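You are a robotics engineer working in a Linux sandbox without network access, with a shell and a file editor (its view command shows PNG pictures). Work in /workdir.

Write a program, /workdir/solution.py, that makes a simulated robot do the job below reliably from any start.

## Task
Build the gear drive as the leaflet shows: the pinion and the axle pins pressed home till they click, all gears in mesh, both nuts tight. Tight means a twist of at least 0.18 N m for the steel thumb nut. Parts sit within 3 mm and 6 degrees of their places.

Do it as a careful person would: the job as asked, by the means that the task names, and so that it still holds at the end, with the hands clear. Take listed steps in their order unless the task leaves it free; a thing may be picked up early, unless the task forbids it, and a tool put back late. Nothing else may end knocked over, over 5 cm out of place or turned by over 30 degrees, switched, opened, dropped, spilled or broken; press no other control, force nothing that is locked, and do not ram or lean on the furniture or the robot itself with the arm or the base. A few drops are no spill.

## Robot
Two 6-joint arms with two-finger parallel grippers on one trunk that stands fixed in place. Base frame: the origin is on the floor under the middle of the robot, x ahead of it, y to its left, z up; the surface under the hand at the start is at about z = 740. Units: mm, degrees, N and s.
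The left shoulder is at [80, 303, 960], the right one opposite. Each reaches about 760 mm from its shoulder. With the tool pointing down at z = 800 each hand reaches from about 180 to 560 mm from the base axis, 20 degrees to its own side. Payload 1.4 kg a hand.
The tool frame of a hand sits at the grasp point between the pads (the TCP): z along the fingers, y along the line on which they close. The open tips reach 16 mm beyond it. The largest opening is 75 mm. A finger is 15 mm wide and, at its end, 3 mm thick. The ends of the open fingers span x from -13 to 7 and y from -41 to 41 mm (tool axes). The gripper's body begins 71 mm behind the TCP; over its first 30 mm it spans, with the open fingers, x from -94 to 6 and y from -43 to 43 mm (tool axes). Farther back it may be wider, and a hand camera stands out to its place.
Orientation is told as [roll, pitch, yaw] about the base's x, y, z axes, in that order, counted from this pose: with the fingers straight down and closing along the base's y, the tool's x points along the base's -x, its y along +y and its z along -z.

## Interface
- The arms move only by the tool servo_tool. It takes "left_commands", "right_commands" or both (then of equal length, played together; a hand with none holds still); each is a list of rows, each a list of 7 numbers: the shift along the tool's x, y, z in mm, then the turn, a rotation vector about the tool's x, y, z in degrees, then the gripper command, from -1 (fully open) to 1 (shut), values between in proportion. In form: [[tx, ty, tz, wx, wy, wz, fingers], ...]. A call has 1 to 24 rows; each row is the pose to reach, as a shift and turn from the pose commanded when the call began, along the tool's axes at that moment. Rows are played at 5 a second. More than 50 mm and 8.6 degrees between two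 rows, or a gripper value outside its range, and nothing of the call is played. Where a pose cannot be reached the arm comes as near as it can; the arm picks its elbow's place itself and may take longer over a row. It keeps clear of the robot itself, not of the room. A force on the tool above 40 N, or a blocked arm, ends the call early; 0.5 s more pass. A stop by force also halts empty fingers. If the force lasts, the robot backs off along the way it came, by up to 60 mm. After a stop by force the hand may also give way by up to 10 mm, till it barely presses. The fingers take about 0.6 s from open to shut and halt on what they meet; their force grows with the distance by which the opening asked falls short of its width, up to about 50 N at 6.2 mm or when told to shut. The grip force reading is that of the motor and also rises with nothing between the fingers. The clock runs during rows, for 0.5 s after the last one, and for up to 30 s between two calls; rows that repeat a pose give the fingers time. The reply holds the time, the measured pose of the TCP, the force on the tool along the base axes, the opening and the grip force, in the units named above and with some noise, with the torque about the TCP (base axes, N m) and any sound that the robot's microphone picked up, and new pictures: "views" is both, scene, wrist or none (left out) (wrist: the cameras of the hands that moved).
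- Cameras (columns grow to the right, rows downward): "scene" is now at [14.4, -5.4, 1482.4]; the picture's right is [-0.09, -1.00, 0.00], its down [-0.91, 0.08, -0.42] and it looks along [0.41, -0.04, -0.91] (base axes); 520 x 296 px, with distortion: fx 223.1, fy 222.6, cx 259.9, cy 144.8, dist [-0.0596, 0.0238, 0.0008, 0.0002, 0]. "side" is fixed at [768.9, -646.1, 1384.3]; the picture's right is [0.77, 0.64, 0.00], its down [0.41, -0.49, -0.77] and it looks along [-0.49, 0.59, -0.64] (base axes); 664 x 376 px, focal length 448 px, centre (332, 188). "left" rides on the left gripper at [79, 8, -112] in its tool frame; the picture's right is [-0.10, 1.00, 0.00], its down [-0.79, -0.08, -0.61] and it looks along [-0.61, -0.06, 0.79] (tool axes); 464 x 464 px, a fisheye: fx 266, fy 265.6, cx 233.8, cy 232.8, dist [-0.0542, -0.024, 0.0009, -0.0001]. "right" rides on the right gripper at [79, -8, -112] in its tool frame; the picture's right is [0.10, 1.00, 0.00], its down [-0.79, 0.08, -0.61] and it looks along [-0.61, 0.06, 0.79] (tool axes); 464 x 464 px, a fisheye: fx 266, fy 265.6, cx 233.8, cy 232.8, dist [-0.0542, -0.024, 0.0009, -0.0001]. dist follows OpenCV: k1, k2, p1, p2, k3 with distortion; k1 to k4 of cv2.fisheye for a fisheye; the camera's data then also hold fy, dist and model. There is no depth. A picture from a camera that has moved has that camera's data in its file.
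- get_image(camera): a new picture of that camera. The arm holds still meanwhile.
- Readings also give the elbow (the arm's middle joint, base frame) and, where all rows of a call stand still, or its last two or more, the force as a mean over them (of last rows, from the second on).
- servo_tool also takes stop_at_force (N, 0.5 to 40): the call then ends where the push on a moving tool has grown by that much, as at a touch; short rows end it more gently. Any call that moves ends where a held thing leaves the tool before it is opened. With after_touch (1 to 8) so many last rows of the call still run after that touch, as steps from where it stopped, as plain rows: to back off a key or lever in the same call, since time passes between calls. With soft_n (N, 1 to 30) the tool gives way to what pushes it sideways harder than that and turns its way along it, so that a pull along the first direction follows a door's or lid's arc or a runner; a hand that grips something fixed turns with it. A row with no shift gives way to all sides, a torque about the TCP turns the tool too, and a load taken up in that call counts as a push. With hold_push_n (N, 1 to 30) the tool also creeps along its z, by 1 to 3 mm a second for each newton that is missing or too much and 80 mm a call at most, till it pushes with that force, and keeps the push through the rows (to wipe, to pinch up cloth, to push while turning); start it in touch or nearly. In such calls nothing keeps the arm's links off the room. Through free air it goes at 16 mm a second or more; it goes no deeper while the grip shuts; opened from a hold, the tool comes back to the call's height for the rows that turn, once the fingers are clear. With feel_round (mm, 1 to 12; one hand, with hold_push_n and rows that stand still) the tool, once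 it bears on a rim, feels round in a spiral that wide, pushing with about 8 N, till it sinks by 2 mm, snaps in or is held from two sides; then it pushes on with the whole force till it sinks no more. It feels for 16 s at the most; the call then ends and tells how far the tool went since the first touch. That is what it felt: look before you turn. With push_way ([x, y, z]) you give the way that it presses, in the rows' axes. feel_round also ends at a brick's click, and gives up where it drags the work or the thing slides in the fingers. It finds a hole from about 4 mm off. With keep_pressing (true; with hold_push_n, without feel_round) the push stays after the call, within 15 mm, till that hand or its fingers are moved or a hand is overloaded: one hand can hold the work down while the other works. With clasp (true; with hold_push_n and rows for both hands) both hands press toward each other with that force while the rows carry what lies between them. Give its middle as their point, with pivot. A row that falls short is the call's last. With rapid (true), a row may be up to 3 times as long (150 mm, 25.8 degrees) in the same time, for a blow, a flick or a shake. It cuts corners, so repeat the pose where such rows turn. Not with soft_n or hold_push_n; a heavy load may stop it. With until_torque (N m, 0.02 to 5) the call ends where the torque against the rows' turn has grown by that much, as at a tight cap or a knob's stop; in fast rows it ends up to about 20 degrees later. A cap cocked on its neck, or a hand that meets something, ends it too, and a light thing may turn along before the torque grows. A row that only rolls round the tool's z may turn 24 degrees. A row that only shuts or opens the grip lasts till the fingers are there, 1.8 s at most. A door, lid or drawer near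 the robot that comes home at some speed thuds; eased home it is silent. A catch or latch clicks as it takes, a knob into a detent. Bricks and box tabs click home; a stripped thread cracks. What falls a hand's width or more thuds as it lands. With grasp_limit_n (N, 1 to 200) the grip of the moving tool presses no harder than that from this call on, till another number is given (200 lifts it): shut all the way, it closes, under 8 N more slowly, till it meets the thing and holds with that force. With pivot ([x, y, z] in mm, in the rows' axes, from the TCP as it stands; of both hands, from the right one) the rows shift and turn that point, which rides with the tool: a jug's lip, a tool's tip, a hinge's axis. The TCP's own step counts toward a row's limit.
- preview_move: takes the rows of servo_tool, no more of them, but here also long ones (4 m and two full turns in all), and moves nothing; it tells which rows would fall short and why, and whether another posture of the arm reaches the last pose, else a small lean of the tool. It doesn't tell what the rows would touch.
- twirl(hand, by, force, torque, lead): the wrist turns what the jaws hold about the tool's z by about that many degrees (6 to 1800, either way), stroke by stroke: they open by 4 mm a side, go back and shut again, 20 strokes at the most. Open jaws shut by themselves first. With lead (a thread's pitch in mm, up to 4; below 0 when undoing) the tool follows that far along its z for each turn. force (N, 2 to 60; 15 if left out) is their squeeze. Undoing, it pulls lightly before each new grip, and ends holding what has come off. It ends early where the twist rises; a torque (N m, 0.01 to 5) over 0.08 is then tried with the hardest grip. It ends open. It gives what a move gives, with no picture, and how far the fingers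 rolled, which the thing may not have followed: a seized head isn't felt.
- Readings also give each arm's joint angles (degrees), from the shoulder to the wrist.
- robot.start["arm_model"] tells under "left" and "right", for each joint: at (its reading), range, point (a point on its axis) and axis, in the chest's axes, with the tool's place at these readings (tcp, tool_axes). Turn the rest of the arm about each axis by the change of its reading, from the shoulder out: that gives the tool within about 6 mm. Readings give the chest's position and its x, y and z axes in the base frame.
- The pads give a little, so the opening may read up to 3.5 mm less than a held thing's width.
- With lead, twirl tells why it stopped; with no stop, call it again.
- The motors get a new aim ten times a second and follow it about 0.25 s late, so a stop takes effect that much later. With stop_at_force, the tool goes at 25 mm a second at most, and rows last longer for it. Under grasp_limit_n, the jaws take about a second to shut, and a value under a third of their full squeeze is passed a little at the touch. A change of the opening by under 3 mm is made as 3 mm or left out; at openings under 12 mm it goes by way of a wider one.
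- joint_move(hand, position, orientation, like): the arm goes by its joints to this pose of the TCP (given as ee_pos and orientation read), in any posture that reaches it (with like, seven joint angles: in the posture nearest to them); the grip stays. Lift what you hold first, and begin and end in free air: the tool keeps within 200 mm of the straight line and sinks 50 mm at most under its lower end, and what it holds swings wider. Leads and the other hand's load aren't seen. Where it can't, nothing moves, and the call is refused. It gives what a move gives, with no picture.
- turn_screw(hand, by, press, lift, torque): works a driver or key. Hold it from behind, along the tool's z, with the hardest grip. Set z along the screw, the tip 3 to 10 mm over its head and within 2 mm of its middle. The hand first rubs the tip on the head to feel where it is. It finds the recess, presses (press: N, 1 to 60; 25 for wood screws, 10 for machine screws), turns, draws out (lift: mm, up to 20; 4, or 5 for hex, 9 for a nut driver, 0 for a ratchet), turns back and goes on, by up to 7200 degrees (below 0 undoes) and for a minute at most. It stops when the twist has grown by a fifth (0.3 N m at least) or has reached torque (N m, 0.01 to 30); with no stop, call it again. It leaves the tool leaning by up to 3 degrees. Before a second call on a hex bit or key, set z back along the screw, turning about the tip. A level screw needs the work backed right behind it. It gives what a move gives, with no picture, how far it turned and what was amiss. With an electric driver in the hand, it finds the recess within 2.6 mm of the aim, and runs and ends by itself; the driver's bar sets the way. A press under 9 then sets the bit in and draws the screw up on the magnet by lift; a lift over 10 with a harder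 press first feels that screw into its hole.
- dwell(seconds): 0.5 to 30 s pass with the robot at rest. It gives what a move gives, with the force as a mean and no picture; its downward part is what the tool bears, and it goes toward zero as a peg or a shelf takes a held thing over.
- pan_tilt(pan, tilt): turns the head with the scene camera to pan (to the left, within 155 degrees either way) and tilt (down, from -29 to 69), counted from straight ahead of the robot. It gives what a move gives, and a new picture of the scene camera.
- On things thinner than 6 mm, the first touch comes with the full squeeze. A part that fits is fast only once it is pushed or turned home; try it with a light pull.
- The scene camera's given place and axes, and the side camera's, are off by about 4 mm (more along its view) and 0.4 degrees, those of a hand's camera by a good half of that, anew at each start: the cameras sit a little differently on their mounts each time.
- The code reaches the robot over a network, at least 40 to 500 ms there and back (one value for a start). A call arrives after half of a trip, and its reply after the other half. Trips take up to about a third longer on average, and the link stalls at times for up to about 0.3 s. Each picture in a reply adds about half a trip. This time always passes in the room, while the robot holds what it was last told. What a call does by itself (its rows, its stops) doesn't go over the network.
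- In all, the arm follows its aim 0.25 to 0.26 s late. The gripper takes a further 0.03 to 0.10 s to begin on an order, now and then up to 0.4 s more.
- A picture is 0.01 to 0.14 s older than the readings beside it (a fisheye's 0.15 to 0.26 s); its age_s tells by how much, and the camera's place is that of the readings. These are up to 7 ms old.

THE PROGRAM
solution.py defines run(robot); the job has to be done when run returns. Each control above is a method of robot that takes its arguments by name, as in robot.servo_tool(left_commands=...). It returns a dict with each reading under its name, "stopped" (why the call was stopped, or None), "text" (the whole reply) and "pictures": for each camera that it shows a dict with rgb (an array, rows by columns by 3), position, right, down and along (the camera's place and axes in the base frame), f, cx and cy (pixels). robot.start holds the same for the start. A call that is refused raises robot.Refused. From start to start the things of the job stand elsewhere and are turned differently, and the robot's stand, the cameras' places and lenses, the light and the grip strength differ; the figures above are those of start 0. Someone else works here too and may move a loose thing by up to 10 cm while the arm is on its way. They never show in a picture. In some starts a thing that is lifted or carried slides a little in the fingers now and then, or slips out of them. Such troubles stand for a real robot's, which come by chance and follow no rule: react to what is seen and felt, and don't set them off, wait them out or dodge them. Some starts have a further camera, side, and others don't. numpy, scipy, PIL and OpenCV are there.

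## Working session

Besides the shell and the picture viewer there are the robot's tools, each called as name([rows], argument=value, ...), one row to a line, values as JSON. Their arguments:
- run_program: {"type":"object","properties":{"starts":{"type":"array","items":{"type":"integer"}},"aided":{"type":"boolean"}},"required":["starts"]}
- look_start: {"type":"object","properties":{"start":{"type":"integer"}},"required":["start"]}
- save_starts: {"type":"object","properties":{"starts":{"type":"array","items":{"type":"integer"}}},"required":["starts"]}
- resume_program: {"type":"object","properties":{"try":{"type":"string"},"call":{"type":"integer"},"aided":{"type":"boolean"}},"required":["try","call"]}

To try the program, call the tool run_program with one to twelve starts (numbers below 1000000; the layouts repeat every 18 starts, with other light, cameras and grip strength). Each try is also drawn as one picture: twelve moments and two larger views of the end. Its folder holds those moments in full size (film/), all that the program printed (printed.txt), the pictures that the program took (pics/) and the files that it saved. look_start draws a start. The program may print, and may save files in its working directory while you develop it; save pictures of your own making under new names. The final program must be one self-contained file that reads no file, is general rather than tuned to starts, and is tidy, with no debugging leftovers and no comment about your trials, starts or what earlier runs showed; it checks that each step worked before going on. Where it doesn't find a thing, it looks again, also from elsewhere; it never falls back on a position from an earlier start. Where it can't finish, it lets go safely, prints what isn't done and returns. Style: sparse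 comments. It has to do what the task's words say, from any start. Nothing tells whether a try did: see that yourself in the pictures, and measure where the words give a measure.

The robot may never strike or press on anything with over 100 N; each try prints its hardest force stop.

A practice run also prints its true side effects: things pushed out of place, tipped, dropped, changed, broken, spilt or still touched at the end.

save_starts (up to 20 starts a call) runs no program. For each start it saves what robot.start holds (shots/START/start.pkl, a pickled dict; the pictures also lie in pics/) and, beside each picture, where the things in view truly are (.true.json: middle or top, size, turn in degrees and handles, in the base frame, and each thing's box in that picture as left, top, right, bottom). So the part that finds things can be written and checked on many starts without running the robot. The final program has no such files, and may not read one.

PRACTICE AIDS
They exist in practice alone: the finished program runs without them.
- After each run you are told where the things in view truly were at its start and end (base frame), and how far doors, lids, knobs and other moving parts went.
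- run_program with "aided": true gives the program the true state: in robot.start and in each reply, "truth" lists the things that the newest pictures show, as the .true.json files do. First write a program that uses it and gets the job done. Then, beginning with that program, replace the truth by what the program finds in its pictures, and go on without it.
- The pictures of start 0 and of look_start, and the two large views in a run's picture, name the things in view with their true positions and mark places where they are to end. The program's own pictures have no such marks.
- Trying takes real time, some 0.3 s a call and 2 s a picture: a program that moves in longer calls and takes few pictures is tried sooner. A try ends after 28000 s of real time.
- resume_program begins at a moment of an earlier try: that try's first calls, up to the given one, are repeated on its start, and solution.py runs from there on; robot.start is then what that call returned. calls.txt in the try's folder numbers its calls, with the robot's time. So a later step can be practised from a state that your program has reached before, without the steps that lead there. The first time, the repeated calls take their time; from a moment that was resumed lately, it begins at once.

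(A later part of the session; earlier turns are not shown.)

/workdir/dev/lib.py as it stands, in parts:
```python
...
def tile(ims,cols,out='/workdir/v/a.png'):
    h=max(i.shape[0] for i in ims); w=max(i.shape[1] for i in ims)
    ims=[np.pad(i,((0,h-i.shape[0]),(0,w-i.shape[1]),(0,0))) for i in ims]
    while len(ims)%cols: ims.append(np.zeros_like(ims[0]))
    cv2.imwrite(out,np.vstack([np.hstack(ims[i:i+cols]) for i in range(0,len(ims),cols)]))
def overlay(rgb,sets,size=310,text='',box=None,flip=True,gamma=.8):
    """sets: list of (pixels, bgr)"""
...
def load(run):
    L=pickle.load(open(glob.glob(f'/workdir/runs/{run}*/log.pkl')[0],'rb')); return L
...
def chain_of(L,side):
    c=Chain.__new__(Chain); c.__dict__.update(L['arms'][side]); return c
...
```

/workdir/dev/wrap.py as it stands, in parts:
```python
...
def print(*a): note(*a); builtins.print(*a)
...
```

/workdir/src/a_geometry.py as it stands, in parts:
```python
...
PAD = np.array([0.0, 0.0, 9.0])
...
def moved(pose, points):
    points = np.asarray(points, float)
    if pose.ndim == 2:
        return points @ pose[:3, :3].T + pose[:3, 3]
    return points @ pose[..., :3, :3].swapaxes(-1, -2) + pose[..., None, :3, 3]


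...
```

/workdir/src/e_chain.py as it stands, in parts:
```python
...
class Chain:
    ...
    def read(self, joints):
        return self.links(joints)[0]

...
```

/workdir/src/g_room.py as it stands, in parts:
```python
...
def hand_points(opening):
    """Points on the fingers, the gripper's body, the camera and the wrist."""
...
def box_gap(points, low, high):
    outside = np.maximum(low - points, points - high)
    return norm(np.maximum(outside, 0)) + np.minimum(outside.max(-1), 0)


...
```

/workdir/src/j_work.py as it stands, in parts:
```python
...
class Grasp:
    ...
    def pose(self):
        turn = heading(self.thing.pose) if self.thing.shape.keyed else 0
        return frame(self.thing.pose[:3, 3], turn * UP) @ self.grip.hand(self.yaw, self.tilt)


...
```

```bash
cd /workdir && python3 - <<'E'
import sys; sys.argv=['x']
exec(open('/workdir/dev/lib.py').read())
L=load('022'); ch=chain_of(L,'right')
for n,name,kw,r in L['calls'][-19:]:
    q=np.array(r['right_joint angles'])[ch.turning]; print(n,r['right_opening'],r['right_grasp_force'],moved(ch.pose(q),PAD),r['right_torque'],r.get('heard'))
E
```

```text
129 25.3 52.5 [114.22  -0.9   84.74] [0.1, -0.13, -0.02] None
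130 25.3 51.7 [115.52   0.16  85.32] [-0.07, -0.07, 0.2] None
131 25.3 51.6 [115.58  -0.06  85.32] [-0.07, 0.01, 0.31] None
132 25.3 52.0 [115.86  -0.64  84.68] [-0.01, -0.04, 0.41] None
133 25.3 51.9 [115.94  -0.93  84.68] [-0.05, 0.02, 0.41] None
134 25.3 51.7 [115.77  -1.18  84.83] [-0.02, 0.1, 0.41] None
135 25.3 51.5 [116.13  -1.03  84.97] [-0.05, -0.04, 0.41] None
136 25.3 52.1 [115.58  -0.98  85.22] [0.01, -0.06, 0.45] None
137 25.3 51.4 [116.23  -1.03  85.22] [-0.01, 0.02, 0.45] None
138 25.3 51.8 [116.22  -1.85  84.96] [0.05, -0.09, 0.54] None
139 25.3 52.1 [115.77  -0.93  84.98] [0.03, 0.03, 0.59] None
140 25.3 52.1 [115.62  -1.3   85.11] [-0.08, 0.0, 0.65] None
141 25.4 51.4 [115.86  -1.56  84.86] [-0.03, 0.1, 0.71] None
142 25.4 51.8 [115.59  -1.58  85.19] [0.03, 0.04, 0.76] None
143 25.9 51.9 [115.6   -1.13  85.28] [-0.01, 0.15, 0.6] None
144 26.1 51.9 [114.68  -1.45  85.33] [-0.02, 0.11, 0.55] None
145 26.2 51.9 [114.59  -0.96  85.6 ] [-0.01, 0.07, 0.42] None
146 26.1 51.9 [115.34  -1.14  85.6 ] [0.01, 0.05, 0.29] None
147 25.8 51.7 [114.67  -0.93  85.62] [0.0, 0.08, 0.2] None
```

```bash
cd /workdir && python3 - <<'E'
import sys; sys.argv=['x']
exec(open('/workdir/dev/lib.py').read())
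L=load('015_start0'); ch=chain_of(L,'right')
for n,name,kw,r in L['calls'][-3:]:
    q=np.array(r['right_joint angles'])[ch.turning]; P=ch.read(q); pts=moved(P,hand_points(75))
    g=box_gap(pts,(-80,-410,786),(156,410,857)); print(n,len(kw.get('right_commands',[])),r['right_ee_pos'],r['right_orientation'],q,r['right_elbow'],g.min(),hand_points(75)[g.argmin()],pts[g.argmin()], pts[:,0].min())
print(np.array(L['calls'][-1][2]['right_commands']).round(1))
print(ch.limits, ch.points, ch.hand)
E
```

```text
26 13 [299.5, -149.7, 915.4] [-8.2, -10.7, 65.1] [ 37.5   0.3 118.8  47.6  92.4 -27. ] [77.0, -286.9, 1224.0] 113.84729059985187 [ 7.   41.33 11.  ] [ 262.41 -136.79  897.47] 211.72941571749055
27 12 [250.1, -211.5, 869.9] [1.2, -36.0, 28.5] [ 22.1 -35.2 158.8  20.7  85.1  -5.2] [-63.1, -350.1, 1175.8] 37.84488784055782 [ 101.  -20. -105.] [ 134.95 -299.42  894.84] 99.75126884898827
28 20 [250.0, -211.8, 870.0] [1.4, -36.0, 28.3] [ 21.9 -35.3 158.8  20.9  84.9  -5.2] [-63.0, -349.0, 1175.0] 37.977078675077905 [ 101.  -20. -105.] [ 134.39 -299.67  894.98] 99.30107667805555
[[  -1.2    0.1   -2.2   -0.     2.1    0.5   -1. ]
 [  -6.8    5.6   -3.2   -0.9    3.4    1.1   -1. ]
 [ -15.9    8.    -4.9   -1.2    5.5    3.7   -1. ]
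 [ -28.3   11.2   -6.1   -1.5    8.2    7.2   -1. ]
 [ -43.4   15.    -6.1   -1.7   11.7   11.5   -1. ]
 [ -60.4   19.2   -4.    -1.5   15.7   16.4   -1. ]
 [ -78.3   23.6    0.8   -1.    20.1   21.8   -1. ]
 [ -95.8   27.9    8.6   -0.1   24.7   27.4   -1. ]
 [-104.1   30.1   13.5    0.6   27.1   30.3   -1. ]
 [-111.8   32.1   19.1    1.4   29.5   33.2   -1. ]
 [-125.3   36.    31.8    3.2   34.1   38.7   -1. ]
 [-135.7   39.6   45.7    5.4   38.4   43.9   -1. ]
 [-143.    42.6   59.6    7.8   42.3   48.6   -1. ]
 [-147.4   45.2   72.5   10.1   45.7   52.6   -1. ]
 [-149.6   47.2   83.3   12.2   48.3   55.8   -1. ]
 [-150.4   48.7   91.5   13.9   50.3   58.2   -1. ]
 [-150.6   49.5   96.5   15.    51.5   59.6   -1. ]
 [-150.6   49.8   98.3   15.3   51.9   60.1   -1. ]
 [-150.6   49.8   98.3   15.3   51.9   60.1   -1. ]
 [-150.6   49.8   98.3   15.3   51.9   60.1   -1. ]]
[[-148.  173.]
 [ -88.  118.]
 [   2.  175.]
 [ -88.   88.]
 [   2.  178.]
 [-118.  118.]] [[  59.9 -300.   919.1]
 [  78.  -308.5  960. ]
 [ 101.6 -319.5 1222.7]
 [ 329.5 -426.4 1206. ]
 [ 365.2 -443.2 1132. ]
 [ 329.3 -426.8 1096.7]] [[  -1.      0.01   -0.01  284.5 ]
 [   0.01    1.     -0.01 -427.8 ]
 [   0.01   -0.01   -1.    965.9 ]
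 [   0.      0.      0.      1.  ]]
```

```bash
cd /workdir && awk '/STEP axle pin 2/{f=1} /STEP axle pin 3/{f=0} f' runs/015_start9/log.txt | grep -v sight_plate | tail -16 | cut -c1-130; python3 - <<'E'
import sys; sys.argv=['x']
exec(open('/workdir/dev/lib.py').read())
L=load('015_start9')
for n,name,kw,r in L['calls'][111:127]: print(n,len(kw['right_commands']),r['right_opening'],r['right_grasp_force'],r['right_ee_pos'],r['right_ft_force'])
ims=[]
for n,d in enumerate(L['views']):
    if 110<=d['call']<=130:
        F=[f for f in L['fits'] if f['n']==n and f['who']=='measure']
        if not F: continue
        f=F[-1]; rgb=d['pic']['rgb']*d['gain']
        ims.append(overlay(rgb,[(f['px'][f['hits']],(0,255,0)),(f['px'][~f['hits']],(0,0,255))],size=300,box=(232,225,60),text=f"v{n} c{d['call']} {f['hits'].sum()}/{len(f['hits'])}"))
tile(ims[-8:],4)
E
```

```text
     fit v49 measure  74/89 [0.19 0.07 0.12 0.06 0.03 0.  ] sd [0.34 0.25 0.46 0.33 0.24 3.  ]
     fit v50 measure  27/41 [0.02 0.06 0.09 0.01 0.   0.  ] sd [0.46 0.2  0.84 0.27 0.59 1.5 ]
     fit v50 measure  34/43 [-0.59 -0.01 -2.05  0.07 -0.49  0.01] sd [1.64 0.28 2.66 0.35 3.06 2.  ]
     fit v51 measure  27/41 [ 0.04  0.04  0.18  0.    0.01 -0.  ] sd [0.47 0.2  0.97 0.27 0.59 1.5 ]
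     fit v51 measure  33/42 [-0.54 -0.03 -1.85  0.06 -0.58  0.01] sd [1.64 0.28 2.69 0.35 3.07 2.  ]
     fit v52 measure  27/41 [ 0.03  0.02  0.1  -0.01 -0.   -0.  ] sd [0.48 0.21 1.02 0.27 0.59 1.5 ]
     fit v52 measure  35/43 [-0.57 -0.05 -1.88  0.04 -0.65  0.01] sd [1.64 0.27 2.64 0.34 3.01 2.  ]
   [119] insert 0 [ 1.32 -4.13  4.02] 0.48 [-2.16  1.4   5.43]
     fit v53 measure  24/40 [ 0.03  0.01  0.1  -0.   -0.01 -0.  ] sd [0.48 0.2  1.04 0.27 0.59 1.5 ]
     fit v53 measure  31/43 [-0.5  -0.05 -1.9   0.05 -0.98  0.01] sd [1.64 0.27 2.66 0.35 3.24 2.  ]
   [125] insert 1 [-0.52  0.07 -4.7 ] 0.24 [-2.1   2.96  3.37]
   [126] heard: snap
   [126] home 10 [-1.13 -0.41  4.32] 0.36 [-0.37  0.6   4.85] snap
   [126] home [-1.13 -0.41  4.32] 0.36 [-0.37  0.6   4.85] snap
     fit v54 measure  18/79 [-0.06  0.05  1.19 -0.02 -0.03  0.  ] sd [0.24 0.29 0.99 0.19 0.18 3.  ]
   [129] released [-0.07  0.04  1.19] 9.96 0.23
112 4 6.7 51.8 [388.2, -155.4, 811.6] [-0.8, 1.5, 1.8]
113 10 6.7 51.8 [384.4, -156.3, 831.8] [-0.3, 0.0, -0.6]
114 15 6.7 51.9 [375.6, 93.3, 946.7] [-2.2, -2.5, -2.3]
115 15 6.7 52.3 [382.6, 86.8, 849.2] [2.1, 2.8, -1.0]
116 10 6.7 51.8 [381.7, 87.2, 846.5] [1.5, 2.9, 0.8]
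117 10 6.7 51.8 [383.3, 86.9, 846.3] [0.9, 0.8, 0.3]
118 2 6.7 52.1 [382.9, 86.9, 846.0] [0.8, 0.5, 0.2]
119 14 6.7 52.0 [382.1, 86.7, 844.6] [1.8, 0.9, 5.6]
120 5 6.7 52.1 [381.4, 85.4, 858.1] [-0.2, 0.7, -0.7]
121 10 6.7 51.9 [384.5, 86.4, 846.3] [0.9, 1.7, -0.7]
122 10 6.7 52.1 [382.6, 89.7, 846.3] [1.0, 2.2, 1.1]
123 10 6.7 51.8 [387.1, 85.9, 845.9] [2.0, 3.1, 0.7]
124 10 6.7 52.0 [385.9, 86.8, 846.6] [1.7, 1.3, -0.3]
125 13 6.7 51.8 [384.8, 89.0, 836.7] [2.7, 2.3, 3.3]
126 7 6.7 52.1 [384.1, 88.9, 830.6] [0.9, 0.5, 4.8]
127 2 6.7 51.6 [383.8, 89.1, 830.8] [2.5, 2.3, 5.3]
```

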